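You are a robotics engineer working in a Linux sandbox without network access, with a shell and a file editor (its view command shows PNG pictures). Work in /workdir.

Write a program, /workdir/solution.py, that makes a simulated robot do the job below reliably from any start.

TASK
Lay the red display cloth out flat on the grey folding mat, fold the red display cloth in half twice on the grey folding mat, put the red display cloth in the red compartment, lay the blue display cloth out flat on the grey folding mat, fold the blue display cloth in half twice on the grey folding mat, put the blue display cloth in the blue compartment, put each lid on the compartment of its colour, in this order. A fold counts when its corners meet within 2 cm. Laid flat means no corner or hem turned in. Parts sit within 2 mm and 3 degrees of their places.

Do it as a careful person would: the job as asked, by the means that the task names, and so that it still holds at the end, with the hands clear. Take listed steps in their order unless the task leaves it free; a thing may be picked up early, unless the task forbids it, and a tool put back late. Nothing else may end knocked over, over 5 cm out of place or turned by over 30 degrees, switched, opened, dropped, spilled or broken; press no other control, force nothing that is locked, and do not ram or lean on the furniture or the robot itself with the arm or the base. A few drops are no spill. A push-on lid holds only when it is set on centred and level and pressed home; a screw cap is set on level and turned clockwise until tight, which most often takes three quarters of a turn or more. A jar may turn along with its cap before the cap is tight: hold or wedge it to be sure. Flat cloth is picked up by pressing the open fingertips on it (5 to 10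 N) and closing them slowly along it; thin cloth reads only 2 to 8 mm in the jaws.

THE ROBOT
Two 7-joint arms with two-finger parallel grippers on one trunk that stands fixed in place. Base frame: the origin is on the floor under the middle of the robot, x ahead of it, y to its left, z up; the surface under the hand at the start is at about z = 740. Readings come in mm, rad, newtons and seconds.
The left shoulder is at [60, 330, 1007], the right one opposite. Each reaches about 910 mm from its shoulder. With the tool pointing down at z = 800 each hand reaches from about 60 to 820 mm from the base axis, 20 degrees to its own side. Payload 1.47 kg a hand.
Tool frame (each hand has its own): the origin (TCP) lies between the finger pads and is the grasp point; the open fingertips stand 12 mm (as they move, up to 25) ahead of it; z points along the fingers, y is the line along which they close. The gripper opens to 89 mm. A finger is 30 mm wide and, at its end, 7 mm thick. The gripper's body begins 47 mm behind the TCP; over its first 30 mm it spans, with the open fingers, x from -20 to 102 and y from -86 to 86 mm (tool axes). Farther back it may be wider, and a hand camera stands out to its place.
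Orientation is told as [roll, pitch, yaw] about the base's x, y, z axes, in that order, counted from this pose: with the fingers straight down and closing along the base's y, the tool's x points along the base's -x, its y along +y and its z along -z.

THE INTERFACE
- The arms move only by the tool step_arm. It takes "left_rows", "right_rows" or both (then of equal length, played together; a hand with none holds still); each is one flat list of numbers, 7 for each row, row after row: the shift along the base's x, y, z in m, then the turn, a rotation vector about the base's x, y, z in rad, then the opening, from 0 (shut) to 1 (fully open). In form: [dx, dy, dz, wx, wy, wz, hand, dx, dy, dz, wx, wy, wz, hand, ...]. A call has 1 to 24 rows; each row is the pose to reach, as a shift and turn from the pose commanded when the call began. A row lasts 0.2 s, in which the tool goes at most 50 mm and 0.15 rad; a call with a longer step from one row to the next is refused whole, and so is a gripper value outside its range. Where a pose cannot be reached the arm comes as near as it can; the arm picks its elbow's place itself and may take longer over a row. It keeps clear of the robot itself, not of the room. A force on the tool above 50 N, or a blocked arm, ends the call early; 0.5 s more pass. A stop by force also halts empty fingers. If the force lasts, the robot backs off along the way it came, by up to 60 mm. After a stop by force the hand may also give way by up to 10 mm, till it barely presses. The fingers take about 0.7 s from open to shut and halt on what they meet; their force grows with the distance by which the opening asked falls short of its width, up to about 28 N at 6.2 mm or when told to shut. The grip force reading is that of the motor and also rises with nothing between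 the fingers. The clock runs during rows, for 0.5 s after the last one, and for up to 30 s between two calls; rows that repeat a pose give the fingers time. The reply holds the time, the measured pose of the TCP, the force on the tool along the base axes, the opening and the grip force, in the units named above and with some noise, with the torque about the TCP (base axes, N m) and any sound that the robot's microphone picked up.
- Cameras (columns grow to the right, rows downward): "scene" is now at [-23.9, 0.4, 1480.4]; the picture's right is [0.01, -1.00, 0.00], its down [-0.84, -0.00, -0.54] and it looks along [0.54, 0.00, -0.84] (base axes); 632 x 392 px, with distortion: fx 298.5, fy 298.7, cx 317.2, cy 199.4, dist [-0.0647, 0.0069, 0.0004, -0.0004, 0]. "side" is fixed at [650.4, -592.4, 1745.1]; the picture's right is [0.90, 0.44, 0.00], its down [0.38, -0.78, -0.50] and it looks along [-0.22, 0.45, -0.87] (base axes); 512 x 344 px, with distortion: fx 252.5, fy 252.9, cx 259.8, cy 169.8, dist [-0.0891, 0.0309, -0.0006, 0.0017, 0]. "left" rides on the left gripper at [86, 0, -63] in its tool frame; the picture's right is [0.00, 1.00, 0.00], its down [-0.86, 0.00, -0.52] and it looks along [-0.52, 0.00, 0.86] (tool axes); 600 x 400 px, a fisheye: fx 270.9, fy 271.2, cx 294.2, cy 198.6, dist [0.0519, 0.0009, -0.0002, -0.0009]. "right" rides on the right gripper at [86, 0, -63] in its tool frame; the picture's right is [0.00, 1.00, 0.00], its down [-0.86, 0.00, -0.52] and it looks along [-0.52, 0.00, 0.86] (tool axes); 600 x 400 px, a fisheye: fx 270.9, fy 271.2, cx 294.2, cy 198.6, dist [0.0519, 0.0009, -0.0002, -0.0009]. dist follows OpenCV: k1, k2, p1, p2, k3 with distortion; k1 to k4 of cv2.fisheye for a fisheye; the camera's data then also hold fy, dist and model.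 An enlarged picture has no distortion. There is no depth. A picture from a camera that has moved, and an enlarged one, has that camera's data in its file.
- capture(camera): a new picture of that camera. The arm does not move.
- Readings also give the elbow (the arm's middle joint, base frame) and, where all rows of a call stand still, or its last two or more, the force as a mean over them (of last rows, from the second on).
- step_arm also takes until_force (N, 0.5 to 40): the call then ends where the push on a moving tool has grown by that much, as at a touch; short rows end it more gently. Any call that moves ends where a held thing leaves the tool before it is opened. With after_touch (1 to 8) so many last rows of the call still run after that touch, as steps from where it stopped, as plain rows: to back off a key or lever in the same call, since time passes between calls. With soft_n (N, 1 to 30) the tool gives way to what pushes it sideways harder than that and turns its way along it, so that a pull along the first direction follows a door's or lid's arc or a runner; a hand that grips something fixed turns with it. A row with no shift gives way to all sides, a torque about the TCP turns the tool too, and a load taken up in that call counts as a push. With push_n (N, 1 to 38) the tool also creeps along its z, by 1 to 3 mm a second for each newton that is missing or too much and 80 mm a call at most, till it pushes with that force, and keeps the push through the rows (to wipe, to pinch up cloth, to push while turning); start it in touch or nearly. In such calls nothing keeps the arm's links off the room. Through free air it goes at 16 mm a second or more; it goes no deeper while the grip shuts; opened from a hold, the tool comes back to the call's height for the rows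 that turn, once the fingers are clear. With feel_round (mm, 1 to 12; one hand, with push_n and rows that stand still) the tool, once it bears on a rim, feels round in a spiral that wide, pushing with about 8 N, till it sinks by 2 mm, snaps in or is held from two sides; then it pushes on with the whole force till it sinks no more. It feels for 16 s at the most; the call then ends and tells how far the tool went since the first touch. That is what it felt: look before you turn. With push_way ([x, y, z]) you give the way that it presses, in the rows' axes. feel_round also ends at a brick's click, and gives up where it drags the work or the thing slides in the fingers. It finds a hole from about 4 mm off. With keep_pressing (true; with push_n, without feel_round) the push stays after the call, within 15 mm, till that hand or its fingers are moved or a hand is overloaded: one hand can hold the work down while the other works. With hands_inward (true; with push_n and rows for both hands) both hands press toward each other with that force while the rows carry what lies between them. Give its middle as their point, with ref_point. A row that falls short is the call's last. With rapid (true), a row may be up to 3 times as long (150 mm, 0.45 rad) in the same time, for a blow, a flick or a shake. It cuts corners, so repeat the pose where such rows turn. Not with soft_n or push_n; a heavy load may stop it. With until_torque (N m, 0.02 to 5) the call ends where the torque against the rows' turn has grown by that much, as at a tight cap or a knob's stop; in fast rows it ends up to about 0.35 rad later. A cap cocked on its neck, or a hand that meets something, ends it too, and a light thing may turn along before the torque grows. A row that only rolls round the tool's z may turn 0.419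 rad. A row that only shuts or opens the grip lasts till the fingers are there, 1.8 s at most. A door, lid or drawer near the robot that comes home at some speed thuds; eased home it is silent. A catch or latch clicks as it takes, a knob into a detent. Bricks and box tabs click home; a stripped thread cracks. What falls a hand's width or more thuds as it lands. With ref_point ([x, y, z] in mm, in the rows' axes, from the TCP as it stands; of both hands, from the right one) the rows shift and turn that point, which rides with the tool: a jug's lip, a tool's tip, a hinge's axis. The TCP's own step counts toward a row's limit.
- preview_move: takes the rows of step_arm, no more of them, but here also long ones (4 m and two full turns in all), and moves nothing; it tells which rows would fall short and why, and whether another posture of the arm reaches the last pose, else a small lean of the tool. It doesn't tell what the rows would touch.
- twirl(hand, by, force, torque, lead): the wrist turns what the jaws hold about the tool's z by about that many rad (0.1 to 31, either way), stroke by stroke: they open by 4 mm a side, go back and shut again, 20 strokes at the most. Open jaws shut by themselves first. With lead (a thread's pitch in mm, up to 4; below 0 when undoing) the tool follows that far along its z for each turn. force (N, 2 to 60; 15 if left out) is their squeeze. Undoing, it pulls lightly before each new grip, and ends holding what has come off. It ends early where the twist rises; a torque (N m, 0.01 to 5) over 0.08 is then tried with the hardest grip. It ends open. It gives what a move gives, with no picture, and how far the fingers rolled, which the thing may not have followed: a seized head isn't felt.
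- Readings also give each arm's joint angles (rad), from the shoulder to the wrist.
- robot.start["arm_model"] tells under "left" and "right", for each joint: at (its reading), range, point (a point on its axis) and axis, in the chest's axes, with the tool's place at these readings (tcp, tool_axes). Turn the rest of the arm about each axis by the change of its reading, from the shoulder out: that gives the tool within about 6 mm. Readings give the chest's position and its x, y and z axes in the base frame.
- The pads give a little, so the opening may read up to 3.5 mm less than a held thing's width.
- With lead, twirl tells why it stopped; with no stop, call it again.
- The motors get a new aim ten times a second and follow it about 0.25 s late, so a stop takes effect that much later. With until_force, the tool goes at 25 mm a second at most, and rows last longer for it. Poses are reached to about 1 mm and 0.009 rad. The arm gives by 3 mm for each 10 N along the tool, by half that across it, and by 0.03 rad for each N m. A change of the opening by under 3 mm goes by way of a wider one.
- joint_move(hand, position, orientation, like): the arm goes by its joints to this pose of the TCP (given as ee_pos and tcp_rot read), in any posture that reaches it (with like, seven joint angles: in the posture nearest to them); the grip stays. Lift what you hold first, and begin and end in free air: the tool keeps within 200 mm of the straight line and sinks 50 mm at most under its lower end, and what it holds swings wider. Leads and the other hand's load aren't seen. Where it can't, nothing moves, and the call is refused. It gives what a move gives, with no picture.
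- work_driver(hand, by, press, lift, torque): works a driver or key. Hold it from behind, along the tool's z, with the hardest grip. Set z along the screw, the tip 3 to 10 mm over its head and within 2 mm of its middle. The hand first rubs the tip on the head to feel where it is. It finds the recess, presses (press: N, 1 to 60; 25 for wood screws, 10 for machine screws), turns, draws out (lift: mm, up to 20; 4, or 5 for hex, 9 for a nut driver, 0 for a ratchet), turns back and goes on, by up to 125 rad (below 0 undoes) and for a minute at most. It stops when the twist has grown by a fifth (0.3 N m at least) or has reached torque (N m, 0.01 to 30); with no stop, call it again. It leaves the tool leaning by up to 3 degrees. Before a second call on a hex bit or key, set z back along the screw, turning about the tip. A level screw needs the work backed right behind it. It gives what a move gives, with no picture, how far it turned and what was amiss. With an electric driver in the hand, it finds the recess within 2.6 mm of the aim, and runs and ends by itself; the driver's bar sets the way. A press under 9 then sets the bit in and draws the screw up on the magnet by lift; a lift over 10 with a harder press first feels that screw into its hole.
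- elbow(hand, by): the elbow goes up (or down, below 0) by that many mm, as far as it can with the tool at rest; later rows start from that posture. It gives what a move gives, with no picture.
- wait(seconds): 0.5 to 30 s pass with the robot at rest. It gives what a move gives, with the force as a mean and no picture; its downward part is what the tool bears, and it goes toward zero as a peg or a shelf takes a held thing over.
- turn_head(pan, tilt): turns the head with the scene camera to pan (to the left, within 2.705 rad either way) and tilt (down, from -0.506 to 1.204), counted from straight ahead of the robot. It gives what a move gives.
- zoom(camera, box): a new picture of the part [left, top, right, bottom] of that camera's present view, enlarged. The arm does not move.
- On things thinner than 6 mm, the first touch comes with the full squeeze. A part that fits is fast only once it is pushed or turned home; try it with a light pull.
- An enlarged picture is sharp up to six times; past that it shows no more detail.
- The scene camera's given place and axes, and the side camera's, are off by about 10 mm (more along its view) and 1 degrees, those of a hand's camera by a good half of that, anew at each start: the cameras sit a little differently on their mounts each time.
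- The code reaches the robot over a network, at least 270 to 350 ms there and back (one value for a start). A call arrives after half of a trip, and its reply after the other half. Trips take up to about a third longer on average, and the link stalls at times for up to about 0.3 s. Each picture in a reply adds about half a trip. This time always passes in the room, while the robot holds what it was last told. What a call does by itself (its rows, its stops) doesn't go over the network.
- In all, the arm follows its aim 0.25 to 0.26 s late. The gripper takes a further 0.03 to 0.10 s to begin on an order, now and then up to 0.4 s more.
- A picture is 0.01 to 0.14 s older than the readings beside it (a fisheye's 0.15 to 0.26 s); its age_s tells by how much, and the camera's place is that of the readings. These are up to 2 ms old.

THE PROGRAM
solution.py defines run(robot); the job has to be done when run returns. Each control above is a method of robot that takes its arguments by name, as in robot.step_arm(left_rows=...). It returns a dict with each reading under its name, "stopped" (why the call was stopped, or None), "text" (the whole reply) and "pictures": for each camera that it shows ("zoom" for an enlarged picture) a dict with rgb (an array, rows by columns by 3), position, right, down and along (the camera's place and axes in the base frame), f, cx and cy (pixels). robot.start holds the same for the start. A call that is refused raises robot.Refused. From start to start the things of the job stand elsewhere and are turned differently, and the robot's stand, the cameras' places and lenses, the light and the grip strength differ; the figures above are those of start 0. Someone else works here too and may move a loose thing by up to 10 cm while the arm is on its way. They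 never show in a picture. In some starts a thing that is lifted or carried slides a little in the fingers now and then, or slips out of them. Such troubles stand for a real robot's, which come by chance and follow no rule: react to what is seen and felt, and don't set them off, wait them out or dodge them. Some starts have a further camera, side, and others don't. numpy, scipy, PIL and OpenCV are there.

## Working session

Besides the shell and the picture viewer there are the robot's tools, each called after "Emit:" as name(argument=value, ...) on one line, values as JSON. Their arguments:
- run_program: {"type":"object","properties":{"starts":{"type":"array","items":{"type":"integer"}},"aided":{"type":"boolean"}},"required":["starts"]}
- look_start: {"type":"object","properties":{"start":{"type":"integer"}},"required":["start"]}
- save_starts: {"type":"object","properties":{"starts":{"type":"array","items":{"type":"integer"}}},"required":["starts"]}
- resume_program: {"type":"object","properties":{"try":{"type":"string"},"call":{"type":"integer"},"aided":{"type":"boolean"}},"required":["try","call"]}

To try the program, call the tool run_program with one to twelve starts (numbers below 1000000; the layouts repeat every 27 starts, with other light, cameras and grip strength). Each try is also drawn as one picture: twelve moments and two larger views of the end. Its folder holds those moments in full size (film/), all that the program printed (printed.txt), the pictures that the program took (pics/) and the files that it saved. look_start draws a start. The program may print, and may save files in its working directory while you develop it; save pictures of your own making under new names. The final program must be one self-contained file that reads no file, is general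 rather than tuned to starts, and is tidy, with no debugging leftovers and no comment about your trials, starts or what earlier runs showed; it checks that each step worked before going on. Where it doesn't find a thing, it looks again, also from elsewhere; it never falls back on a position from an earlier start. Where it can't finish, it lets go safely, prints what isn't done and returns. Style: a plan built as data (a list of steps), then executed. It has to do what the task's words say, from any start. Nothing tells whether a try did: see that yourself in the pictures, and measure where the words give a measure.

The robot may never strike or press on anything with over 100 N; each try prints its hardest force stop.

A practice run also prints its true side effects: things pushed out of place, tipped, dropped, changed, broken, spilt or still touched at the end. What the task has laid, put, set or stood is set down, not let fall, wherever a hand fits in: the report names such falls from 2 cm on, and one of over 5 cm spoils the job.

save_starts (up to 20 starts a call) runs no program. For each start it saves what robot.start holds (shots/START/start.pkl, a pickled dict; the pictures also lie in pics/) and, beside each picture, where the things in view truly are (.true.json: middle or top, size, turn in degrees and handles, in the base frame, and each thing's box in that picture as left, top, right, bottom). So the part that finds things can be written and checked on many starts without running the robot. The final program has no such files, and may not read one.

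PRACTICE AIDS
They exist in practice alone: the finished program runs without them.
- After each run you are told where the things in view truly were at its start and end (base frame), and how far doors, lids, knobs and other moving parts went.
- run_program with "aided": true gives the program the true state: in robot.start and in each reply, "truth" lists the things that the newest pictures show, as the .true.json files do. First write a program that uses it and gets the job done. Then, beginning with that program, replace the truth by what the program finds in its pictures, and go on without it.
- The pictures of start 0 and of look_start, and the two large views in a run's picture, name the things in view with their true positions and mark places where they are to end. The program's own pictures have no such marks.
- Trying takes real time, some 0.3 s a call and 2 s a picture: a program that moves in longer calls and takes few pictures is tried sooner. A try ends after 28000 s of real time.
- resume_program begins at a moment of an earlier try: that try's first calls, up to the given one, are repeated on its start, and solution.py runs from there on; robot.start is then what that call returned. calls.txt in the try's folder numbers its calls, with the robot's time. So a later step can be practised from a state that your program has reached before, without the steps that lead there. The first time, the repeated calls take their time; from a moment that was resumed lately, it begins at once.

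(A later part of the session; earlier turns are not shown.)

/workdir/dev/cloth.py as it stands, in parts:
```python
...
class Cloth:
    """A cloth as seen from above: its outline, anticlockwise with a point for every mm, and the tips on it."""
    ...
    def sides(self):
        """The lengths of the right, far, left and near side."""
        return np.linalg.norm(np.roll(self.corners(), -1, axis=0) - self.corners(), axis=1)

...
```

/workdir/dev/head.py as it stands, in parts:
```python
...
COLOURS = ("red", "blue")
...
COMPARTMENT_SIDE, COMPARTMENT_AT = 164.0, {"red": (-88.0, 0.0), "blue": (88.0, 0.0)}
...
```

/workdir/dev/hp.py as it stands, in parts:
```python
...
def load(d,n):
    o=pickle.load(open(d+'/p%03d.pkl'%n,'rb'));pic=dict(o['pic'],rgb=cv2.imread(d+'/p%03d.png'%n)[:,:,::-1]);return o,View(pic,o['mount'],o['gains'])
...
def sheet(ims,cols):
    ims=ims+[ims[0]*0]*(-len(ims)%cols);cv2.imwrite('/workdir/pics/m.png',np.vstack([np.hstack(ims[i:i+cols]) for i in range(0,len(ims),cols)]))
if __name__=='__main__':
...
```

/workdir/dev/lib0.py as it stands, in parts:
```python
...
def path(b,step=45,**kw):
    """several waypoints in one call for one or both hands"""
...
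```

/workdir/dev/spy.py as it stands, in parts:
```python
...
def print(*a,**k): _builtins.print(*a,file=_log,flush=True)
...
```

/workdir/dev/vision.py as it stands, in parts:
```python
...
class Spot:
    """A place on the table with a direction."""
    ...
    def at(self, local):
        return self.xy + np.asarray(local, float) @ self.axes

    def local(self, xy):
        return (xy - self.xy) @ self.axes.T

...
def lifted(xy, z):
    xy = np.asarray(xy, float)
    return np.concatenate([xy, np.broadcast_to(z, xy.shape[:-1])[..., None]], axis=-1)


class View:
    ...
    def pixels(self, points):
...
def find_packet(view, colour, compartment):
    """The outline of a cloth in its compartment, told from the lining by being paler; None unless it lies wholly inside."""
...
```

```bash
cd /workdir; S=1 python3 dev/story.py runs/044_*
```

```text
10:
  r95 R3(-3,2,16) L5(0,-3,2) R str[-6,-2,4|-2,-20,22] M17:16/25[0,-3,2|-5,-1,4|0,-16,19] M15:15/24 B22:25/31[-13,3,2|-16,6,3|-24,-6,18] X150  
  r218 R12(-11,2,14) L13(9,-7,6) N str[5,-3,2|26,-23,16] X248 four [137 137 148 130] 9,-4,3|5,-3,2|24,-22,14 
11:
  r55 R4(0,1,2) L8(0,-1,12) N str[-7,5,6|-9,-2,14] M14:13/14[3,-2,10|-8,5,6|-9,0,9] M14:13/13 X108 the red cloth does not lie folded in its compartment. 
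  r239 R3(-2,5,9) L4(-4,-1,13) R str[-9,5,0|-5,0,11] M15:14/17[2,-2,10|-9,6,0|-4,1,9] M15:13/16 X294 the red cloth does not lie folded in its compartment. <a move ended early: stopped in row 17 (right hand): the held> 
  r395 X408 half [137 254 123 263]  R(23,-1,-3) L(0,-6,18) 
13:
  r68 R8(2,5,5) L7(-2,-1,11) N str[-6,8,6|-8,-8,19] M14:13/14[0,-1,9|-6,8,6|-3,-5,11] M13:13/14 X121 the red cloth does not lie folded in its compartment. 
  r176 R14(12,2,3) L7(-3,0,3) R str[7,14,8|-1,0,16] M22:18/19[-3,2,1|8,16,6|4,3,14] X204  
  r269 R4(3,4,1) L4(-1,-6,8) N str[-1,-2,14|-9,-8,15] M11:7/11[-2,-4,6|-1,1,11|-2,-6,9] M9:7/12 B11:13/16[-4,-1,7|-4,-1,13|-4,-12,9] OK X371 a move ended early: stopped in row 3 (right hand): the force on the to X392 the blue cloth is not to be seen on the table. X413 the blue cloth is not to be seen on the table. X434 the blue cloth is not to be seen on the table. Not done: put the blue lid on the blue compartment. 
15:
  r55 R7(-10,2,4) L6(1,-2,1) N <BUNCH> str[1,3,5|8,-10,10] M18:13/14[1,-2,1|1,2,4|12,-5,4] M4:18/18 X119 the red cloth does not lie folded in its compartment. 
  r234 R12(12,7,4) L4(-3,-4,7) R str[4,0,8|-2,-9,20] M48:29/31[0,-1,2|28,6,5|24,-2,19] X263  
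  r383 R6(-7,4,12) L9(-3,3,6) N 
16:
  r71 R8(-5,-3,0) L2(4,-4,7) R str[-8,3,11|-4,-5,10] M18:14/15[4,-3,6|-7,6,11|0,-3,9] X100  X233 the red cloth does not come flat. 
18:
  r69 R5(-4,1,9) L10(3,-9,11) R str[5,6,1|9,3,12] M22:12/16[7,-5,3|6,7,1|10,5,12] X97  
  r137 R12(8,8,1) L6(4,3,4) N str[-1,13,3|-3,7,10] M12:13/13[2,4,2|-1,13,3|-2,9,5] M10:13/13 X190 the red cloth does not lie folded in its compartment. 
  r231 R6(-4,5,1) L12(2,9,6) R str[-15,19,4|-5,7,2] M23:25/25[1,7,3|-16,19,4|-4,6,2] X259  
  r322 R4(-12,6,10) L6(-6,0,5) N str[-8,3,3|3,-3,11] M15:14/16[-4,1,1|-8,4,3|5,-2,9] M3:11/13 X365 the fingers did not get all the layers. M15:14/17[-4,1,1|-9,5,3|-12,7,10] B21:22/22[0,2,3|-19,12,0|-16,12,10] X389  
21:
  r93 R3(-5,4,12) L4(-7,-4,4) N str[-17,13,-1|-11,3,22] M24:22/22[-7,-3,3|-16,15,-1|-7,5,17] X121  
  r234 R9(-3,-2,0) L14(10,-6,-1) R str[-18,31,0|-4,20,7] X262 four [133 148 142 136] 9,-3,0|-18,30,0|-4,20,4 
  r306 R8(-5,2,0) L9(4,-7,-2) N str[-6,14,7|2,10,11] M27:20/20[3,-4,1|-5,14,6|3,10,9] X334  
23:<a move ended early: stopped in row 3 (right hand): the held > 
  r139 R8(3,6,12) L11(-9,1,6) N str[-9,17,0|-9,10,10] M16:19/19[-9,6,3|-6,18,0|-7,12,9] X175 four [133 144 131 146] -9,6,4|2,29,0|0,25,5 
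  r229 R8(3,5,4) L5(-3,-1,11) R str[-15,7,12|-10,-7,18] M28:14/20[-1,2,0|2,14,9|8,6,17] X257  <the hands would meet> X368 the red cloth does not come flat. 
3:X141 the red cloth does not come flat. X263 the red cloth does not come flat. <a move ended early: stopped in row 17 (left hand): the held > 
7:
  r68 R10(-4,1,2) L5(3,-2,12) N str[-1,22,0|-7,24,2] M22:28/28[6,-2,7|-2,23,0|-4,24,2] X96  
  r186 R9(3,9,8) L3(3,-1,8) R str[11,7,1|-18,-83,9] M14:99/99[5,-1,3|11,6,-1|-25,-86,10] M6:96/96 B33:34/51[1,4,2|1,21,-4|-6,-12,34] X240  
  r300 R9(-7,2,7) L7(-5,-3,6) N str[16,-3,1|6,3,13] X328 four [140 137 133 147] -4,-1,1|31,1,0|27,8,7 
  r404 
8:X167 the red cloth does not come flat. 
  r188 R8(16,5,-3) L6(6,-5,10) R str[-4,7,10|-8,-8,11] M16:16/17[7,-5,7|-3,6,7|-9,-7,11] M16:16/16 B30:19/20[-2,1,10|-17,8,6|-14,2,12] X242  
  r361 R7(4,0,0) L19(19,-9,1) X374  
9:
  r116 X129 half [138 255 129 256]  R(23,8,-8) L(-4,-3,11) 
  r196 R5(1,-2,6) L12(5,-11,1) N str[-9,11,8|-11,-9,23] M28:24/25[5,-9,0|-9,11,7|-9,-5,18] X224  
  r314 X327 half [128 260 136 264]  R(3,-6,-1) L(24,-16,0) 
```

```bash
cd /workdir; python3 dev/flat.py runs/044_* ; echo; python3 dev/flat.py runs/043_* | tail -14; cat dev/flat.py; cat dev/f5.py
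```

```text
10 | 24s 49d 55h 84hx 81h 96S FLAT | 
11 | 28s 63h FLAT | 
13 | 25s 65h 95S FLAT | 25s 45d 60h 96S
15 | 20s 53h FLAT | 
16 | 28s 54dx 56s 54h FLAT | 
18 | 26s 50d 69h FLAT | 
21 | 23s 42d 57h 62h 86h FLAT | 
23 | 24s 49d 51s 45d 48t 67h 69s 45s 48d 45t 82h FLAT | 
3 | 32s 41dx 41s 45d 48t 81hx 81h 82s 35d 43t 46s 36d 37s 28d 41s 38d 43t 47s 38d 42t 72h 74s 39d 45t 71hx 67s 33s 31d 42t 87S 92S 91Sx 94Sx 81s 39d 50s | 
7 | 28s 51d 46t FLAT | 
8 | 19s 42d 50tx 52h 82h 67h 51s 42d 63hx 68h 38s 47d 54h FLAT | 
9 | 34s 40s 42d 57s 50d 34t 50t 79h FLAT | 
11 flat, mean rounds 5.454545454545454

0 | 24s 28s 44d 53t FLAT | 
1 | 20s 30s 24s 30d 48t 74h FLAT | 27s 63d 57hx 61h
12 | 28s 42d 53h FLAT | 
14 | 27s 45d 46t 46h FLAT | 
17 | 37s 45d 47t 62h 83h 94S FLAT | 
19 | 22s 33d 52h 79h 71h 98S FLAT | 
2 | 21s 56h FLAT | 31s 56d 77h 85h FLAT
20 | 27s 67d 53h FLAT | 21s 42d 47tx 50h 94Sx 93S 68h
24 | 28s 34d 21s 36d 39t 45s 39d 35t 86h 93S FLAT | 
4 | 24s 56hx 56h FLAT | 22s 37d 47s 62h 86h FLAT
5 | 25s 38d 50t 69h 96S FLAT | 28s 49d 32s 49dx 52s 42d 51t
6 | 17s 31s 42d 52h 74h 75h 75hx 73s 56d 54h FLAT | 
14 flat, mean rounds 5.071428571428571
import pickle,sys,os,numpy as np
# one line per cloth: the spread before each round and how many hands were used (x: a miss)
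sel=[];R=[]
for d in sys.argv[1:]:
    if not os.path.exists(d+'/looks.pkl'): continue
    L=pickle.load(open(d+'/looks.pkl','rb'));s=d.split('start')[-1]
    for c in('red','blue'):
        seq=[]
        for l in L:
            if l['colour']!=c: continue
            o=l['truth'].get('lies_open',0)
            if l.get('step','lay_flat')!='lay_flat' : continue
            if o>.97 and 'step' not in l: seq.append('FLAT');break
            if l.get('flat'): seq.append('FLAT');R.append(len(seq)-1);break
            if l['grips']: seq.append('%d%s%s'%(100*o,l.get('kind') or ' sp'[len(l['grips'])],'x'*(min(l.get('widths',{0:0}).values())<.6)))
        s+=' | '+' '.join(seq)
    print(s)
if R: print(len(R),'flat, mean rounds',np.mean(R))
import numpy as np,sys,re
for d in sys.argv[1:]:
    st=0
    for l in open(d+'/log.txt'):
        if l[0]=='#': n=int(l.split()[0][1:])
        if 'stroke<smooth' in l: st=1
        if l.startswith('   CLOTH') and '[[' in l:
            c=np.array(eval(l[l.index('[['):]));c=c[[np.argmax(c[:,:2]@v) for v in((-1,-1),(1,-1),(1,1),(-1,1))]]
            t=l.split('TRUE')[1].split();cut=l[l.index('cut')+5:l.index('] TRUE')].replace('.','').split()
            s='%s top%d c%s z%s'%(t[0][1:],float(t[1])-742,','.join(cut),','.join(map(str,c[:,2]-742)))
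            if st: print(d[6:8]+'_'+d.split('start')[1],n,prev,'->',s)
            st=0;prev=s
```

```bash
cd /workdir; grep -n "^def \|^class " dev/vision.py; sed -n '/^class TopView/,/^class Block/p' dev/vision.py; sed -n '/^def find_cloth/,/^class Lid/p' dev/vision.py
```

```text
5:class Spot:
22:def ring(xy, radius, z=TABLE_Z):
26:def lifted(xy, z):
31:class View:
77:class Colours:
94:class TopView:
123:def enclosing(outline):
129:class Edges:
161:class Block:
190:def lid_inlay(colour):
194:def find_mat(view):
210:def framed_squares(top, colour):
218:def find_box(view, near):
227:class Lid:
261:def find_lid(view, colour, near, z):
272:def find_cloth(view, colour, near, half, grain, box):
281:def find_packet(view, colour, compartment):
297:def innermost_hem(view, corner, along, inward, z):
313:def squared_corner(points, yaw, outward):
319:def find_corner(view, colour, near, yaw, outward, box):
328:class Eyes:
class TopView:
    """A view redrawn from straight above, true to scale at the level z."""

    def __init__(self, view, middle, half, z, grain):
        steps = np.arange(-half, half, grain)
        self.camera, self.z, self.grain = view.position, z, grain
        self.xy = np.stack(np.meshgrid(middle[0] + steps, middle[1] + steps), axis=-1)
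        self.colours = view.colours(lifted(self.xy, z))

    def without(self, box, colour):
        """Blanks the colour out wherever the box is in the line of sight."""
        for z in (TABLE_Z, BOX_TOP):
            in_sight = self.xy + (self.camera[:2] - self.xy) * (z - self.z) / (self.camera[2] - self.z)
            self.colours.shows[colour] &= (np.abs(box.local(in_sight)) > BOX.size / 2).any(axis=-1)
        return self

    def disc(self, radius):
        return cv2.getStructuringElement(cv2.MORPH_ELLIPSE, (2 * max(round(radius / self.grain), 1) + 1,) * 2)

    def patches(self, colour, least_area=4000):
        """The patches of a colour, each as its outline and the mask of a band round it."""
        mask = cv2.medianBlur(self.colours.shows[colour].astype(np.uint8), 3)
        for contour in cv2.findContours(mask, cv2.RETR_EXTERNAL, cv2.CHAIN_APPROX_NONE)[0]:
            if cv2.contourArea(contour) * self.grain ** 2 >= least_area:
                filled = cv2.drawContours(np.zeros_like(mask), [contour], 0, 1, cv2.FILLED)
                band = cv2.dilate(filled, self.disc(10)) > cv2.dilate(filled, self.disc(3))
                yield self.xy[contour[::-1, 0, 1], contour[::-1, 0, 0]], band


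def enclosing(outline):
    """The smallest rectangle round the points: its spot and its sides."""
    middle, sides, degrees = cv2.minAreaRect(outline.astype(np.float32))
    return Spot(*middle, np.radians(degrees)), np.array(sides)


class Edges:
    """Points measured on the outline of an upright block that is expected at a spot."""

    def __init__(self, view, spot, block, reach):
        self.view = view
        offsets = np.linspace(-reach - 3, reach + 3, int(4 * reach) + 13)
        found, self.tried = [], 0
        for normal, out, places in block.sides():
            z = block.foot if spot.local(view.position[:2]) @ normal > out else block.top
            grid = ((places[:, None] + np.arange(-4, 5))[..., None, None] * across(normal)
                    + (out + offsets)[:, None] * normal)
            colours = view.colours(lifted(spot.at(grid), z).reshape(-1, len(offsets), 3))
            profiles = block.outward_rise(colours).reshape(grid.shape[:3]).mean(axis=1)
            slopes = gaussian_filter1d(profiles, 2.5, axis=1, order=1, mode="nearest")
            lit = colours.lit.reshape(grid.shape[:3]).all(axis=1)
            self.tried += len(places)
            for place, profile, slope, visible in zip(places, profiles, slopes, lit):
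                k = 6 + np.argmax(slope[6:-6])
                bend = 2 * slope[k] - slope[k - 1] - slope[k + 1]
                if visible[k - 6:k + 7].all() and profile[k + 6] - profile[k - 6] > block.contrast and bend > 0:
                    offset = offsets[k] + 0.25 * np.clip((slope[k + 1] - slope[k - 1]) / bend, -2, 2)
                    point = lifted(spot.at(place * across(normal) + (out + offset) * normal), z)
                    found.append([*view.rays(point), z, *normal, out])
        found = np.reshape(found, (-1, 7))
        self.rays, self.z, self.normals, self.distances = found[:, :3], found[:, 3], found[:, 4:6], found[:, 6]

    def misses(self, spot, view=None):
        """How far outside the outline each point lies if the block stands at the spot."""
        points = spot.local((view or self.view).hits(self.rays, self.z))
        return (points * self.normals).sum(axis=1) - self.distances


class Block:
def find_cloth(view, colour, near, half, grain, box):
    """The outline of the patch of that colour nearest to the place that lies on the table and is not framed by wood."""
    top = TopView(view, near, half, MAT_Z + 1, grain).without(box, colour)
    ground, wood = top.colours.table | top.colours.grey, top.colours.wood
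    options = [(distance(outline.mean(axis=0), near) + 900 * wood[band].mean(), outline)
               for outline, band in top.patches(colour) if wood[band].mean() < 0.5 and ground[band].mean() > 0.33]
    return min(options, key=lambda option: option[0], default=(0, None))[1]


def find_packet(view, colour, compartment):
    """The outline of a cloth in its compartment, told from the lining by being paler; None unless it lies wholly inside."""
    top = TopView(view, compartment.xy, 120, BOX_FLOOR + 4, 1)
    out = np.abs(compartment.local(top.xy)).max(axis=-1)
    rgb = np.log(cv2.GaussianBlur(top.colours.rgb, (0, 0), 1) + 0.5)
    depth = rgb.max(axis=-1) - 1.1 * rgb.min(axis=-1)
    depth -= np.median(depth[out < 30])
    lining = np.percentile(depth[out < COMPARTMENT_SIDE / 2 - 4], 85)
    if lining < 0.13:
        return None
    pale = top.colours.shows[colour] & (depth > -0.13) & (depth < 0.38 * lining)
    top.colours.shows[colour] = cv2.morphologyEx(pale.astype(np.uint8), cv2.MORPH_OPEN, np.ones((5, 5)))
    inside = (outline for outline, _ in top.patches(colour) if np.abs(compartment.local(outline)).max() < COMPARTMENT_SIDE / 2 + 8)
    return max(inside, key=len, default=None)


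def innermost_hem(view, corner, along, inward, z):
    """How far in from a corner of the outline the innermost layer ends.

    Its hem is a step from shade to light: faint and straight where it lies flat, strong where it stands up in waves.
    """
    depths, runs, slopes = np.arange(-4, 46, 0.5), np.arange(16.0, 48.0), np.arange(-0.3, 0.31, 0.03)
    insets = depths + slopes[:, None, None] * (runs[:, None] - runs.mean())
    points = lifted(corner + runs[:, None, None] * along + insets[..., None] * inward, z)
    light = np.log(view.colours(points.reshape(-1, len(depths), 3)).rgb.sum(axis=-1) + 9).reshape(insets.shape)
    steps = gaussian_filter1d(light, 1.6, order=1) - gaussian_filter1d(light, 4, order=1)
    wavy = np.median(np.where(steps[len(slopes) // 2] > 0.018, depths, 0).max(axis=1))
    straight = steps.reshape(len(slopes), 4, -1, len(depths)).mean(axis=2).min(axis=1)
    peaks = find_peaks(straight.max(axis=0), height=0.006, distance=6)[0]
    return max([wavy - 2, *(depths[k] - 20 * slopes[straight[:, k].argmax()] for k in peaks)])


def squared_corner(points, yaw, outward):
    """The corner, on the outward side, of the rectangle with that yaw round the points."""
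    axes = np.array([axis * np.sign(axis @ outward) for axis in Spot(0, 0, yaw).axes])
    return (points @ axes.T).max(axis=0) @ axes


def find_corner(view, colour, near, yaw, outward, box):
    """The squared corner of the cloth that lies close to the place."""
    outlines = [outline for outline, _ in TopView(view, near, 45, MAT_Z + 1, 1).without(box, colour).patches(colour, 200)]
    corner = squared_corner(np.vstack(outlines), yaw, outward) if outlines else None
    if corner is None or distance(corner, near) > 40:
        raise Setback(f"a corner of the {colour} cloth is not where it was")
    return corner


class Eyes:
    """Takes pictures and knows how each camera really sits."""

    def __init__(self, robot, arms):
        self.robot, self.arms = robot, arms
        self.full = dict(robot.start["pictures"])
        self.mount = {camera: np.zeros(6) for camera in self.full}
        self.gains = {camera: np.ones(3) for camera in self.full}

    def look(self, camera, points=None):
        """A new view from the camera, enlarged round the points if any are given."""
        if points is None:
            picture = self.full[camera] = self.robot.capture(camera=camera)["pictures"][camera]
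        else:
            picture = self.robot.zoom(camera=camera, box=self.box_round(camera, points))["pictures"]["zoom"]
        return View(picture, self.mount[camera], self.gains[camera])

    def box_round(self, camera, points):
        picture = dict(self.full[camera])
        if camera in HANDS:
            tcp, turn = self.arms.tool_frame(camera)
            picture.update(zip(("right", "down", "along"), turn.apply(CAMERA_AXES)), position=tcp + turn.apply(CAMERA_AT))
        pixels = View(picture, self.mount[camera]).pixels(points)
        size = np.array(picture["rgb"].shape[1::-1])
        low = np.clip(pixels.min(axis=0), 0, size - 40)
        return [int(number) for number in (*low, *np.clip(pixels.max(axis=0), low + 40, size))]

    def calibrate(self, pictures, mat):
        """Fits the cameras' mounts and the mat's spot to (camera, picture) pairs. Returns the spot and each share seen."""
        cameras = sorted({camera for camera, _ in pictures})
        spread = np.concatenate([np.repeat([6.0, 0.01], 3) * (1 if camera in HANDS else 2) for camera in cameras])
        numbers = np.concatenate([mat.numbers(), *(self.mount[camera] for camera in cameras)])

        def views(numbers):
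            mounts = dict(zip(cameras, numbers[3:].reshape(-1, 6)))
            return [View(picture, mounts[camera]) for camera, picture in pictures]

        def misses(numbers, edges):
            return [seen.misses(Spot(*numbers[:3]), view) for seen, view in zip(edges, views(numbers))]

        for reaches in ((30, 18), (8,), (4,), (3,)):
            edges = [Edges(view, MAT.fit(view, Spot(*numbers[:3]), reaches)[0], MAT, reaches[-1]) for view in views(numbers)]
            numbers = least_squares(lambda v: np.concatenate([*misses(v, edges), 0.5 * v[3:] / spread]), numbers,
                                    loss="soft_l1", f_scale=reaches[-1] / 6, x_scale=np.r_[5, 5, 0.01, spread], max_nfev=40).x
        mat = Spot(*numbers[:3])
        self.mount.update(zip(cameras, numbers[3:].reshape(-1, 6)))
        for (camera, _), view in zip(pictures, views(numbers)):
            grey = np.median(TopView(view, mat.xy, 140, MAT_Z, 5).colours.rgb.reshape(-1, 3), axis=0) + 1
            self.gains[camera] = grey.mean() / grey
        return mat, [np.sum(np.abs(miss) < 1.5) / seen.tried for miss, seen in zip(misses(numbers, edges), edges)]
```

```bash
cd /workdir; for s in 11 13 15 18 10 7 8; do grep -n "look_down<check_packet zoom" runs/044_start$s/log.txt | cut -c1-60 | sed "s/^/$s /"; done; cat dev/gap.py; diff <(sed -n '/^def find_packet/,/^def innermost/p' dev/vision.py) <(sed -n '/^def find_packet/,/^def innermost/p' runs/043_start0/solution.py 2>/dev/null) ; ls runs/043_start0 | grep -v "^p[0-9]"
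```

```text
11 134:#101 look_down<check_packet zoom['right'] r495 t
11 362:#287 look_down<check_packet zoom['right'] r1522 t
13 148:#114 look_down<check_packet zoom['right'] r600 t
13 408:#318 look_down<check_packet zoom['right'] r1881 t
15 147:#112 look_down<check_packet zoom['right'] r625 t
18 238:#183 look_down<check_packet zoom['right'] r1104 t
18 497:#382 look_down<check_packet zoom['right'] r2115 t
10 181:#143 look_down<check_packet zoom['right'] r940 t
7 295:#233 look_down<check_packet zoom['right'] r1354 t
8 286:#235 look_down<check_packet zoom['right'] r1352 t
exec(open('/workdir/dev/hp.py').read().split('if __name__')[0])
def cases(pat):
  for d in sorted(glob.glob(pat)):
    for l in pickle.load(open(d+'/looks.pkl','rb')):
        c=Cloth(l['outline'])
        if l['step'] in('fold','see_packet','fold_once','stow') and (c.lies_halved() or c.lies_quartered()):
            o,v=load(d,l['n']);t=np.array(l['truth']['own_corners']);nm=d[6:].replace('start','')+':%d'%l['n']
            if c.spread<.4: yield nm+'M',v,c,t,743,2
            else:
                t=t[np.argsort(t[:,1])];yield nm+'R',v,c,t[:2],743,1;yield nm+'L',v,c,t[2:],743,2
    for l in open(d+'/log.txt'):
        if 'look_down<check_packet' in l and 'zoom' in l:
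            n=int(l.split()[0][1:]);o,v=load(d,n);box=Spot(*o['box'])
            col=min(COLOURS,key=lambda c:np.linalg.norm(v.pixels(lifted(box.at(COMPARTMENT_AT[c]),750))-np.array(v.picture['rgb'].shape[1::-1])/2))
            ol=find_packet(v,col,Spot(*box.at(COMPARTMENT_AT[col]),box.yaw));t=np.array([x for x in o['truth'] if x['name']==col+' display cloth'][0]['own_corners'])
            if ol is not None and Cloth(ol).lies_quartered(): yield d[6:].replace('start','')+':%dB'%n,v,Cloth(ol),t,750,2 if t[:,0].mean()>ol[:,0].mean() else 3
if __name__=='__main__':
  R=[]
  for name,v,c,t,z,k in cases(sys.argv[1]):
    g=pdist(c.layers(v,k,z,())).max();R.append((name[-1],g,'%s %.0f:%.0f/%.0f'%(name[:-1],g,pdist(t[:,:2]).max(),pdist(t).max()),pdist(t).max()))
  for k in'RLMB':
    print(k,sum(r[0]==k for r in R),' | '.join(r[2] if r[3]>19.5 and r[1]<17 else r[2].split()[1] for r in sorted(R) if r[0]==k and (r[3]>19.5 or r[1]>13 or k=='B')))
2a3,4
>     rim = TopView(view, compartment.xy, 130, BOX_TOP, 1)
>     on_rim = np.abs(np.abs(compartment.local(rim.xy)).max(axis=-1) - COMPARTMENT_SIDE / 2 - 3) < 2
9c11
<     if lining < 0.13:
---
>     if lining < 0.13 or rim.colours.shows[colour][on_rim].mean() > 0.02:
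13,14c15
<     inside = (outline for outline, _ in top.patches(colour) if np.abs(compartment.local(outline)).max() < COMPARTMENT_SIDE / 2 + 8)
<     return max(inside, key=len, default=None)
---
>     return max((outline for outline, _ in top.patches(colour)), key=len, default=None)
calls.txt
film
film.png
log.txt
looks.pkl
pics
printed.txt
solution.py
```

```bash
cd /workdir; cat > dev/flat2.py <<'E'
import pickle,sys,os,numpy as np
# every flattening, with the spread before each round; * is a smoothing
R=[];R2=[]
for d in sys.argv[1:]:
    if not os.path.exists(d+'/looks.pkl'): continue
    L=pickle.load(open(d+'/looks.pkl','rb'));s=d.split('start')[-1]+':';n=0;first={}
    for l in L:
        o=l['truth'].get('lies_open',0)
        if l.get('step')!='lay_flat': continue
        if l.get('flat'):
            s+=' FLAT |';(R2 if l['colour'] in first else R).append(n);first[l['colour']]=1;n=0;continue
        if l['grips']: n+=1;s+=' %d%s%s'%(100*o,l.get('kind') or ' sp'[len(l['grips'])],'x'*(min(l.get('widths',{0:0}).values())<.6))
        elif o>.9: s+=' %d*'%(100*o)
    print(s)
print(len(R),np.mean(R),len(R2),np.mean(R2))
E
python3 dev/flat2.py runs/044_*; python3 dev/flat2.py runs/043_*;  python3 dev/flat2.py runs/042_* | tail -1;  python3 dev/flat2.py runs/041_* | tail -1;  python3 dev/flat2.py runs/040_* | tail -1
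```

```text
10: 24s 49d 55h 84hx 81h 96S 95* FLAT | 39s 34s 38d 34t 83h 85h 94* FLAT | 27s 25s 31s 36s 65d 52t 84S 94* 94Sx 80h 95* 95Sx 81s
11: 28s 63h 97* FLAT | 24s 51d 63hx 67h 79h 79h 96* 99S 98* 99S 98* 98S 98* 99S 98* FLAT | 33s 42d 19s 40s 39d 48t 84h 93Sx 93S 93* FLAT | 49s 51d 52t 84h
13: 25s 65h 95S 97* FLAT | 37s 34s 44d 51t 84S 91* FLAT | 28s 36d 39t 64h 94* 95S 95* FLAT | 25s 45d 60h 96S 95*
15: 20s 53h 94* FLAT | 38s 50d 55h 21s 36d 60sx 59s 40d 46t 92* 93S 94* FLAT | 28s 28s 37s 46s 42d 47t 77S 94* 95S 96* 95S 95S 96* FLAT |
16: 28s 54dx 56s 54h 96* FLAT | 26s 41s 33s 49d 44t 52s 34d 43t 82h 81S 95* 97S 95* 95S 93* 94S 95* 96S 96* 96S 95* 93S 93* 94S 93* 91S 93* 96S 94* 70s 46d 56h 97*
18: 26s 50d 69h 96* FLAT | 26s 46d 64h 97* FLAT | 36s 39d 61h 95* FLAT | 27s 28s 40d 52t 91* 95S 94* FLAT | 38s 44d 37t 41s
21: 23s 42d 57h 93* 62h 86h 95* FLAT | 27s 37s 40d 45t 45s 40d 71h 95* 87hx 91S 93* FLAT | 28s 31s 59h 96* FLAT | 25s 53d 36t 70h
23: 24s 49d 51s 45d 48t 67h 69s 45s 48d 45t 82h 98* FLAT | 28s 31s 57h 96* 97S 98* FLAT | 28s 26s 35s 39d 44t 43h 42s 46d 30s 43d 45t 78s 46s 40d
3: 32s 41dx 41s 45d 48t 81hx 81h 82s 35d 43t 46s 36d 37s 28d 41s 38d 43t 47s 38d 42t 72h 74s 39d 45t 71hx 67s 33s 31d 42t 87S 92S 91Sx 93* 94Sx 81s 39d 50s
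7: 28s 51d 46t 97* FLAT | 28s 34s 36d 51h 91* 92S 98* 93S 91* 95S 96* FLAT | 35s 35s 35s 54dx 57s 54h 98* FLAT | 28s 26s 26s 34s 40d 47t 83h 96* FLAT |
8: 19s 42d 50tx 52h 95* 82h 93* 67h 93* 51s 42d 63hx 68h 95* 38s 47d 54h 95* FLAT | 40s 47d 41t 46h 47s 41d 46t 88h 46h 95* 94S 96* FLAT | 50s 33s 50d
9: 34s 40s 42d 57s 50d 34t 50t 79h 92* FLAT | 49s 40s 55d 45t 95* 95S 96* FLAT | 27s 28s 37s 27s 38d 48t 94S 94* 95S 93* FLAT | 51s 37s 49d 47tx 51s 42d 60t 90S
11 5.454545454545454 19 6.578947368421052
0: 24s 28s 44d 53t FLAT | 17s 55d 61h 95* FLAT |
1: 20s 30s 24s 30d 48t 74h 96* FLAT | 27s 63d 57hx 61h 95*
12: 28s 42d 53h 94* FLAT | 28s 25s 46dx 50h 97* FLAT | 28s
14: 27s 45d 46t 46h 97* FLAT | 39s 39d 53h 97* FLAT |
17: 37s 45d 47t 62h 83h 92* 94S 96* FLAT | 28s 25s 35s 47d
19: 22s 33d 52h 79h 97* 71h 97* 98S 97* FLAT | 24s 28s 46d
2: 21s 56h 95* FLAT | 31s 56d 77h 85h 97* FLAT |
20: 27s 67d 53h 97* FLAT | 21s 42d 47tx 50h 94* 94Sx 91* 93S 93* 68h
24: 28s 34d 21s 36d 39t 45s 39d 35t 86h 91* 93S 96* FLAT |
4: 24s 56hx 56h 96* FLAT | 22s 37d 47s 62h 86h 97* FLAT |
5: 25s 38d 50t 69h 95* 96S 99* FLAT | 28s 49d 32s 49dx 52s 42d 51t
6: 17s 31s 42d 52h 74h 75h 75hx 73s 56d 54h 97* FLAT |
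14 5.071428571428571 3 3.3333333333333335
17 5.764705882352941 8 4.375
16 4.25 20 5.1
19 5.631578947368421 2 6.5
```

```bash
cd /workdir; python3 dev/f5.py runs/044_* | awk '{printf "%s\n",$0}' | cut -c1-110; echo; python3 dev/f5.py runs/043_*; diff dev/job_043.py dev/job_044.py | head -150
```

```text
44_10 95 .95 top14 c1,15,2,2 z5,1,1,13 -> .99 top13 c2,6,2,4 z1,1,1,13
44_10 218 .94 top14 c4,3,4,3 z1,1,14,1 -> .96 top12 c3,2,3,3 z1,1,12,1
44_10 326 .94 top14 c9,1,31,2 z10,5,4,13 -> .94 top14 c2,2,28,2 z8,4,3,13
44_10 350 .95 top14 c3,1,29,2 z6,8,4,10 -> .95 top11 c3,1,31,2 z5,7,3,10
44_11 55 .97 top13 c1,1,4,1 z6,3,1,1 -> .98 top7 c1,2,2,2 z4,3,1,1
44_11 177 .96 top13 c4,2,2,2 z5,9,4,3 -> .99 top12 c9,2,1,2 z1,5,4,1
44_11 193 .98 top12 c10,1,1,6 z1,6,5,4 -> .99 top10 c11,1,1,1 z1,5,4,3
44_11 208 .98 top14 c10,1,1,4 z1,8,5,1 -> .98 top9 c11,2,2,3 z1,6,4,1
44_11 223 .98 top14 c10,1,1,5 z1,7,5,1 -> .99 top10 c11,1,1,2 z1,6,4,1
44_11 239 .98 top13 c10,1,1,4 z1,6,5,1 -> .98 top8 c11,2,2,3 z1,6,5,1
44_11 395 .93 top14 c2,6,4,3 z6,6,8,1 -> .95 top13 c3,4,2,4 z1,7,8,1
44_13 68 .97 top24 c5,4,1,2 z13,1,24,1 -> .98 top11 c1,1,1,2 z10,2,7,1
44_13 176 .91 top18 c3,8,4,7 z10,1,1,12 -> .95 top12 c2,3,2,3 z2,1,1,11
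44_13 254 .94 top14 c12,4,7,1 z2,1,3,14 -> .95 top11 c10,3,3,2 z1,1,4,1
44_13 269 .95 top14 c2,9,1,4 z12,10,8,11 -> .98 top13 c3,2,1,5 z13,11,6,11
44_15 55 .94 top13 c6,3,2,3 z13,1,1,12 -> .94 top14 c1,1,3,2 z9,2,1,13
44_15 218 .92 top18 c2,1,18,8 z10,1,18,1 -> .93 top14 c1,1,3,3 z9,1,14,1
44_15 234 .94 top13 c2,3,2,5 z7,1,7,1 -> .95 top12 c1,2,1,3 z4,1,7,1
44_15 336 .94 top15 c3,3,5,18 z6,10,2,9 -> .95 top20 c2,2,4,9 z4,10,1,20
44_15 354 .96 top13 c2,2,16,1 z1,1,1,8 -> .95 top11 c2,1,14,2 z1,2,1,3
44_15 383 .96 top16 c2,3,6,5 z1,5,1,16 -> .97 top11 c2,1,3,2 z1,3,1,8
44_16 71 .96 top17 c2,1,8,2 z17,1,12,2 -> .97 top13 c2,1,3,2 z12,1,7,1
44_16 211 .95 top17 c25,2,2,2 z11,1,12,2 -> .97 top12 c26,1,2,1 z10,1,11,1
44_16 226 .95 top13 c4,23,2,2 z13,1,3,1 -> .95 top9 c1,23,1,1 z9,1,2,1
44_16 244 .93 top13 c26,2,1,7 z8,1,7,1 -> .94 top11 c27,2,1,3 z6,1,7,1
44_16 259 .95 top13 c2,27,1,4 z13,1,4,6 -> .96 top11 c2,27,1,2 z7,1,4,4
44_16 274 .96 top13 c27,2,2,1 z5,1,8,7 -> .96 top12 c21,2,1,1 z2,1,8,7
44_16 289 .95 top17 c4,27,1,1 z15,1,8,13 -> .93 top15 c1,27,2,0 z9,1,4,12
44_16 308 .93 top14 c26,3,2,3 z5,1,6,14 -> .94 top12 c26,2,1,1 z4,1,5,10
44_16 323 .93 top17 c6,27,3,1 z15,1,1,14 -> .91 top15 c2,27,2,1 z9,1,1,12
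44_16 338 .93 top14 c21,3,2,3 z5,1,5,14 -> .96 top12 c18,2,1,2 z10,1,5,10
44_16 355 .94 top14 c2,23,3,1 z12,1,1,14 -> .7 top36 c20,22,3,1 z1,1,-1,7
44_18 69 .96 top15 c2,1,1,5 z2,2,5,9 -> .98 top13 c3,2,1,4 z1,1,5,1
44_18 137 .97 top14 c2,2,5,2 z14,7,10,1 -> .98 top12 c2,1,2,1 z10,6,8,1
44_18 231 .95 top16 c13,3,11,3 z10,7,16,2 -> .95 top15 c4,2,3,2 z14,6,15,1
44_18 306 .91 top15 c1,16,2,9 z11,12,2,13 -> .95 top16 c4,3,2,6 z2,16,1,15
44_18 322 .94 top17 c6,1,6,2 z4,17,1,10 -> .98 top11 c5,1,2,2 z1,6,1,4
44_21 67 .93 top16 c6,2,3,2 z16,11,1,13 -> .62 top38 c20,16,1,12 z2,7,1,13
44_21 93 .95 top13 c6,1,4,3 z1,1,1,11 -> .99 top11 c3,2,2,2 z1,1,2,9
44_21 205 .95 top13 c3,3,13,2 z9,1,1,3 -> .87 top25 c6,4,13,4 z19,-1,1,3
44_21 234 .93 top15 c5,5,3,6 z10,12,6,13 -> .95 top15 c3,3,1,4 z15,8,6,14
44_21 306 .96 top15 c7,3,2,2 z15,9,11,13 -> .93 top14 c2,2,1,3 z10,8,9,14
44_23 139 .98 top8 c2,2,3,7 z1,7,6,4 -> .97 top11 c1,1,2,2 z1,6,7,1
44_23 214 .96 top13 c10,2,4,3 z13,1,1,13 -> .97 top14 c5,3,4,9 z10,1,1,14
44_23 229 .98 top14 c3,6,5,10 z12,1,1,8 -> .98 top13 c2,3,4,1 z12,1,1,8
44_3 353 .93 top19 c19,1,19,2 z2,7,4,1 -> .94 top19 c15,1,20,2 z13,5,1,1
44_7 68 .97 top15 c8,1,3,1 z15,11,1,1 -> .98 top11 c2,1,2,2 z9,8,1,1
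44_7 141 .91 top14 c2,1,2,3 z6,4,7,7 -> .92 top13 c1,1,1,3 z1,3,7,4
44_7 156 .98 top15 c3,1,3,2 z1,15,8,2 -> .93 top12 c2,3,3,2 z1,7,8,1
44_7 171 .91 top16 c2,2,1,3 z1,2,5,11 -> .95 top13 c1,1,1,1 z0,2,5,2
44_7 186 .96 top14 c8,1,1,6 z6,13,8,2 -> .98 top11 c4,1,1,2 z1,6,7,1
44_7 300 .98 top9 c5,6,4,11 z1,1,1,6 -> .98 top8 c2,4,3,2 z1,1,1,7
44_7 404 .96 top13 c5,5,3,9 z12,9,1,3 -> .96 top10 c1,3,3,4 z7,8,1,1
44_8 74 .95 top14 c2,3,1,3 z12,1,5,11 -> .82 top30 c5,2,13,5 z9,1,3,12
44_8 92 .93 top15 c2,1,5,1 z1,6,15,4 -> .67 top51 c12,8,1,12 z-1,5,14,3
44_8 109 .93 top13 c1,4,1,6 z8,10,11,1 -> .51 top27 c10,16,0,1 z1,4,-1,-1
44_8 152 .95 top14 c8,5,1,5 z14,1,7,7 -> .38 top49 c18,20,29,24 z-1,1,1,-1
44_8 188 .95 top18 c5,6,8,3 z18,15,1,6 -> .97 top10 c1,1,3,2 z8,10,1,5
44_8 331 .9 top19 c6,16,2,11 z19,1,2,7 -> .46 top39 c3,23,27,7 z16,1,3,3
44_8 346 .95 top13 c2,16,1,7 z11,1,5,9 -> .94 top12 c2,16,1,2 z11,1,2,6
44_8 361 .96 top16 c13,3,4,8 z13,1,1,12 -> .95 top14 c3,3,3,2 z14,1,1,9
44_9 116 .92 top14 c4,20,1,3 z14,11,9,2 -> .93 top15 c1,2,1,2 z9,15,7,1
44_9 180 .95 top13 c6,1,13,4 z13,7,1,12 -> .95 top14 c3,1,8,1 z14,6,1,9
44_9 196 .96 top13 c2,3,3,10 z5,1,1,13 -> .96 top9 c2,3,2,2 z1,1,1,9
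44_9 299 .94 top14 c1,18,7,10 z8,1,1,9 -> .95 top12 c2,19,3,2 z4,1,1,9
44_9 314 .93 top16 c17,1,5,6 z13,7,1,16 -> .94 top14 c2,1,3,2 z14,3,1,11

43_0 73 .9 top17 c1,4,1,11 z1,1,1,1 -> .98 top11 c2,2,2,4 z1,1,1,1
43_0 176 .95 top17 c3,2,9,4 z1,1,1,14 -> .96 top11 c1,2,4,2 z1,1,1,4
43_1 91 .96 top16 c4,2,1,8 z1,2,7,16 -> .97 top11 c3,2,1,2 z1,2,6,11
43_12 63 .94 top14 c1,1,4,1 z12,5,1,11 -> .95 top14 c1,2,2,1 z12,5,1,11
43_12 144 .97 top12 c5,2,3,2 z12,3,1,11 -> .99 top9 c2,2,2,1 z7,3,1,7
43_14 77 .97 top13 c2,10,5,9 z2,5,1,1 -> .98 top10 c2,3,3,4 z1,4,1,1
43_14 176 .97 top13 c8,2,5,4 z1,1,1,1 -> .98 top10 c3,2,4,2 z2,1,1,1
43_17 92 .92 top17 c4,7,6,7 z13,14,2,17 -> .94 top14 c2,4,5,2 z11,14,-1,11
43_17 108 .96 top9 c2,5,2,2 z1,1,1,7 -> .97 top9 c1,3,3,1 z1,1,1,5
43_19 73 .97 top11 c8,3,6,2 z8,4,1,1 -> .71 top40 c18,6,2,14 z7,4,1,1
43_19 89 .97 top13 c3,8,2,8 z3,1,7,12 -> .98 top15 c2,11,1,5 z1,1,5,15
43_19 105 .97 top8 c11,2,3,2 z6,4,1,1 -> .98 top9 c4,1,3,1 z9,2,1,1
43_2 57 .95 top13 c2,1,2,1 z2,9,1,1 -> .97 top8 c2,1,2,4 z1,6,1,1
43_2 163 .97 top14 c1,5,4,0 z10,1,1,14 -> .98 top12 c2,3,2,1 z4,1,1,7
43_20 69 .97 top14 c2,1,2,3 z13,6,1,1 -> .98 top12 c1,1,2,2 z11,3,1,1
43_20 162 .94 top13 c6,4,2,2 z10,1,1,2 -> .94 top14 c2,2,1,1 z9,1,1,2
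43_20 178 .91 top13 c2,4,3,1 z7,1,1,2 -> .93 top12 c1,2,3,1 z7,1,1,2
43_20 194 .93 top14 c2,1,1,2 z12,1,1,13 -> .68 top60 c16,13,1,8 z3,0,1,13
43_24 128 .91 top14 c4,16,5,10 z1,10,13,10 -> .93 top18 c2,8,3,2 z1,18,11,10
43_24 146 .96 top14 c5,2,5,3 z1,7,1,4 -> .96 top14 c5,1,3,3 z1,5,1,1
43_4 66 .96 top13 c2,1,4,1 z8,1,1,1 -> .99 top8 c1,2,3,2 z4,2,1,1
43_4 171 .97 top18 c1,7,4,4 z1,18,1,15 -> .98 top15 c2,1,2,3 z1,15,1,12
43_5 76 .95 top16 c2,12,1,8 z16,1,14,10 -> .96 top12 c1,12,1,2 z8,1,9,10
43_5 91 .99 top13 c11,1,4,2 z13,6,1,1 -> .99 top14 c4,1,3,2 z14,5,1,1
43_6 132 .97 top14 c3,1,2,3 z14,9,9,1 -> .98 top12 c2,2,1,2 z12,8,5,1
6c6
< EMPTY_WIDTH, PACKET_WIDTH, PROPPED_WIDTH, BUNCHED_WIDTH = 0.6, 2.9, 6.8, 8.8
---
> EMPTY_WIDTH, PACKET_WIDTH, PROPPED_WIDTH, BUNCHED_WIDTH = 0.6, 2.95, 6.8, 8.8
8c8,9
< PRESSED_SIDE = NEAR
---
> PRESSED_SIDE = RIGHT
> STROKE_CLEARANCE = {1: 2.5, 2: 5.5, 4: 4.3}
13,14c14,15
< FIRST_FOLD, SECOND_FOLD = Fold(2, 0.0, 10.4, (1, 1)), Fold(4, 0.85, 36, (1, -9))
< FROM_OPEN_CORNER, OFF_THE_MIDDLE = 69, 14
---
> FIRST_FOLD, SECOND_FOLD = Fold(2, 0.0, 10.4, (0, 0)), Fold(4, 0.85, 36, (2, -4))
> FROM_OPEN_CORNER, OFF_THE_MIDDLE = 69, 26
30c31
<         self.cloth_outline, self.times_laid = {}, Counter()
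---
>         self.cloth_outline = {}
95c96
<         raise Setback(f"the {colour} cloth is not to be seen")
---
>         return None
100a102,103
>             if near is None:
>                 break
107c110,111
<         raise Setback(f"the {colour} cloth is not to be seen as a whole")
---
>         self.strip_fingers()
>         raise Unfolded(f"the {colour} cloth is not to be seen on the table")
124c128
<     def box_stands(self):
---
>     def box_stands(self, leeway):
127c131
<         return seen > 0.3 and distance(box.xy, self.box.xy) < 5 and abs(box.yaw - self.box.yaw) < 0.03
---
>         return seen > 0.3 and distance(box.xy, self.box.xy) < leeway and abs(box.yaw - self.box.yaw) < leeway / 170
144c148
<         depth, margin, _, tilt, _ = grip.pinch
---
>         depth, margin, _, tilt, *_ = grip.pinch
204c208
<     def pinch(self, grips, poses, least_width=0.0):
---
>     def pinch(self, grips, poses):
211c215
<         stopped = arms.attempt((pressed, 5), (met, max(pose.opening for pose in poses.values()) / 4),
---
>         stopped = arms.attempt((pressed, 5), (met, max(pose.opening / grips[hand].pinch.step for hand, pose in poses.items())),
219,221d222
<         if min(map(arms.width, poses)) < least_width:
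<             self.release(poses, np.zeros(2), 20)
<             raise Setback("the fingers did not get all the layers")
236a238,245
>     def put_back(self, grips, layers):
>         """Sets a hem that was badly pinched down again and strokes it flat."""
>         way = unit(sum(grip.inward for grip in grips.values()))
>         held = {hand: self.arms.pose[hand].shifted(-6 * way).but(z=MAT_Z + 10, lean=(0, 0)) for hand in grips}
>         self.arms.move(held, least_rows=2)
>         self.release(grips, -way, 22)
>         self.stroke(grips, each(held, lambda pose: pose.facing), layers, 17 + max(grip.pinch.depth for grip in grips.values()))
> 
241c250
<         def spread(opening, clear=min(3 * layers - 0.5, 8)):
---
>         def spread(opening, clear=STROKE_CLEARANCE[layers]):
246c255
<         above = each(spread(4), lambda pose: pose.shifted(z=34))
---
>         above = each(spread(length / 4), lambda pose: pose.shifted(z=34))
253,254c262,263
<         arms.move((spread(4), 4), spread(12), spread(26), spread(length - 4), spread(length, 0), (spread(length, 0), 4),
<                   spread(length + 3, 6), peeled, (each(peeled, lambda pose: pose.shifted(z=32)), 4), least_rows=2)
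---
>         arms.move((spread(length / 4), 4), spread(0.43 * length), spread(0.68 * length), spread(length - 4), spread(length, 0),
>                   (spread(length, 0), 4), spread(length + 3, 6), peeled, (each(peeled, lambda pose: pose.shifted(z=32)), 4), least_rows=2)
277a287,300
>     def strip_fingers(self):
>         """Frees cloth that may have caught on a finger: each hand trails over the mat and lifts off while the other presses."""
>         arms = self.arms
>         for hand in HANDS:
>             other, side = OTHER[hand], SIDE[hand]
>             high = Pose(self.work.at((0, -side * 130)), MAT_Z + 1.4 * CLOTH_SIDE, CAMERAS_OUT[hand], opening=30)
>             low = high.but(xy=self.work.at((0, side * 115)), z=MAT_Z + 12)
>             pin = Pose(self.work.at((0, -side * 92)), MAT_Z - 4, CAMERAS_OUT[other], opening=30)
>             arms.travel({hand: high, other: arms.aside(other, high.xy)})
>             arms.move({hand: high.shifted(z=-130)}, {hand: low})
>             arms.travel({other: pin.shifted(z=30)})
>             arms.attempt({other: pin}, speed=15, until_force=5)
>             arms.attempt({hand: low.shifted(z=230)}, until_force=8)
> 
292d314
<                     self.times_laid[colour] += 1
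403,405c425
<             arms.move(each(held, lambda pose: pose.shifted(-6 * way).but(z=MAT_Z + 10)), least_rows=2)
<             self.release(poses, -way, 22)
<             self.stroke(grips, facings, fold.layers // 2, flap + 17)
---
>             self.put_back(grips, fold.layers // 2)
443c463
<         """Makes sure that the layers meet at the corners, with a margin that shrinks as the cloth is done over."""
---
>         """Makes sure that the layers meet at the corners, with a margin for their thickness."""
446c466
<         if gap > min(15 + 1.5 * self.times_laid[colour], CORNERS_MEET):
---
>         if gap > CORNERS_MEET - 2:
502,503c522,532
<     def carry_packet(self, colour):
<         """Takes the folded cloth by its first crease, swings it round and trails it over the box's wall into its compartment."""
---
>     def take_packet(self):
>         """Pinches the folded cloth by its first crease, in line with the open corner so that no layer lags behind."""
>         grips = {"right": self.cloth.side_grip(NEAR, self.cloth.sides()[NEAR] / 2 - OFF_THE_MIDDLE, FOUR_LAYERS)}
>         self.pinch(grips, each(grips, lambda grip: self.astride(grip, CAMERAS_OUT["right"])))
>         if self.arms.width("right") < PACKET_WIDTH:
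>             self.put_back(grips, 4)
>             raise Setback("the fingers did not get all the layers")
>         return grips["right"]
> 
>     def carry_packet(self, colour, grip):
>         """Swings the folded cloth round on the mat and trails it over the box's wall into its compartment."""
505,506d533
<         grip = self.cloth.side_grip(NEAR, size[NEAR] / 2 - OFF_THE_MIDDLE, FOUR_LAYERS)
<         self.pinch({hand: grip}, {hand: self.astride(grip, CAMERAS_OUT[hand])}, PACKET_WIDTH)
517c544
<         if not self.box_stands():
---
>         if not self.box_stands(11):
550,552c577,587
<         self.see_box()
<         self.see_packet(colour, self.cloth.middle)
<         self.carry_packet(colour)
---
>         if colour in self.cloth_outline:
>             self.see_box()
>             self.see_packet(colour, self.cloth.middle)
>             grip = self.take_packet()
>             try:
>                 self.carry_packet(colour, grip)
>             except Setback as setback:
>                 self.let_go()
>                 if self.box.local(self.arms.pose["right"].xy)[1] > BOX_SIZE[1] / 2:
>                     raise Unfolded(setback) from None
>             del self.cloth_outline[colour]
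558d592
<         self.cloth_outline.pop(colour)
611c645
```

```bash
cd /workdir; cat > dev/pk.py <<'E'
exec(open('/workdir/dev/hp.py').read().split('if __name__')[0])
ims=[]
for d in sys.argv[1:]:
    for l in open(d+'/log.txt'):
        if 'look_down<check_packet' in l and 'zoom' in l:
            n=int(l.split()[0][1:]);o,v=load(d,n);box=Spot(*o['box'])
            col=min(COLOURS,key=lambda c:np.linalg.norm(v.pixels(lifted(box.at(COMPARTMENT_AT[c]),750))-np.array(v.picture['rgb'].shape[1::-1])/2))
            comp=Spot(*box.at(COMPARTMENT_AT[col]),box.yaw)
            ol=find_packet(v,col,comp);T=[x for x in o['truth'] if x['name']==col+' display cloth'][0];t=np.array(T['own_corners'])
            print(d,n,None if ol is None else (Cloth(ol).sides().round(),round(Cloth(ol).spread,2)),T['top_z'],comp.local(t[:,:2]).round().tolist(),t[:,2])
            im=v.picture['rgb'][:,:,::-1].copy()
            if ol is not None:
                for p in v.pixels(lifted(ol,750)).astype(int)[::4]: cv2.circle(im,tuple(p),1,(0,255,0),-1)
            cv2.putText(im,d[-7:]+':%d'%n,(5,20),0,.7,(255,255,255),2);ims.append(cv2.resize(im,(380,380)))
while len(ims)%4: ims.append(ims[0]*0)
cv2.imwrite('/workdir/pics/m.png',np.vstack([np.hstack(ims[i:i+4]) for i in range(0,len(ims),4)]))
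E
python3 dev/pk.py runs/044_*
```

```text
runs/044_start10 143 (array([122., 132., 132., 135.]), 0.26) 778.0 [[-43.0, 66.0], [-37.0, 42.0], [-49.0, 50.0], [-46.0, 53.0]] [747. 765. 750. 749.]
runs/044_start11 101 None 807.0 [[18.0, 145.0], [-70.0, 48.0], [-83.0, 36.0], [29.0, 142.0]] [751. 748. 747. 743.]
runs/044_start11 287 None 806.0 [[-84.0, 36.0], [32.0, 149.0], [18.0, 152.0], [-81.0, 44.0]] [747. 744. 753. 747.]
runs/044_start13 114 None 790.0 [[-58.0, 59.0], [-72.0, 56.0], [30.0, 124.0], [31.0, 126.0]] [755. 749. 774. 764.]
runs/044_start13 318 (array([125., 125., 129., 129.]), 0.25) 772.0 [[-70.0, 60.0], [-69.0, 56.0], [-69.0, 56.0], [-58.0, 56.0]] [747. 754. 760. 756.]
runs/044_start15 112 (array([102., 150., 149., 130.]), 0.25) 800.0 [[-70.0, 56.0], [-60.0, 69.0], [41.0, 118.0], [40.0, 114.0]] [748. 752. 790. 796.]
runs/044_start18 183 None 792.0 [[-72.0, 48.0], [-73.0, 46.0], [21.0, 124.0], [20.0, 122.0]] [752. 751. 780. 771.]
runs/044_start18 382 (array([126., 133., 132., 143.]), 0.27) 769.0 [[-67.0, 58.0], [-56.0, 74.0], [-58.0, 74.0], [-67.0, 55.0]] [757. 747. 750. 747.]
runs/044_start7 233 (array([122., 129., 139., 127.]), 0.26) 785.0 [[-40.0, 62.0], [-73.0, 69.0], [-56.0, 69.0], [-52.0, 68.0]] [785. 747. 753. 751.]
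runs/044_start8 235 (array([125., 132., 135., 123.]), 0.26) 775.0 [[-66.0, 45.0], [-64.0, 59.0], [-65.0, 57.0], [-72.0, 42.0]] [760. 748. 758. 754.]
```

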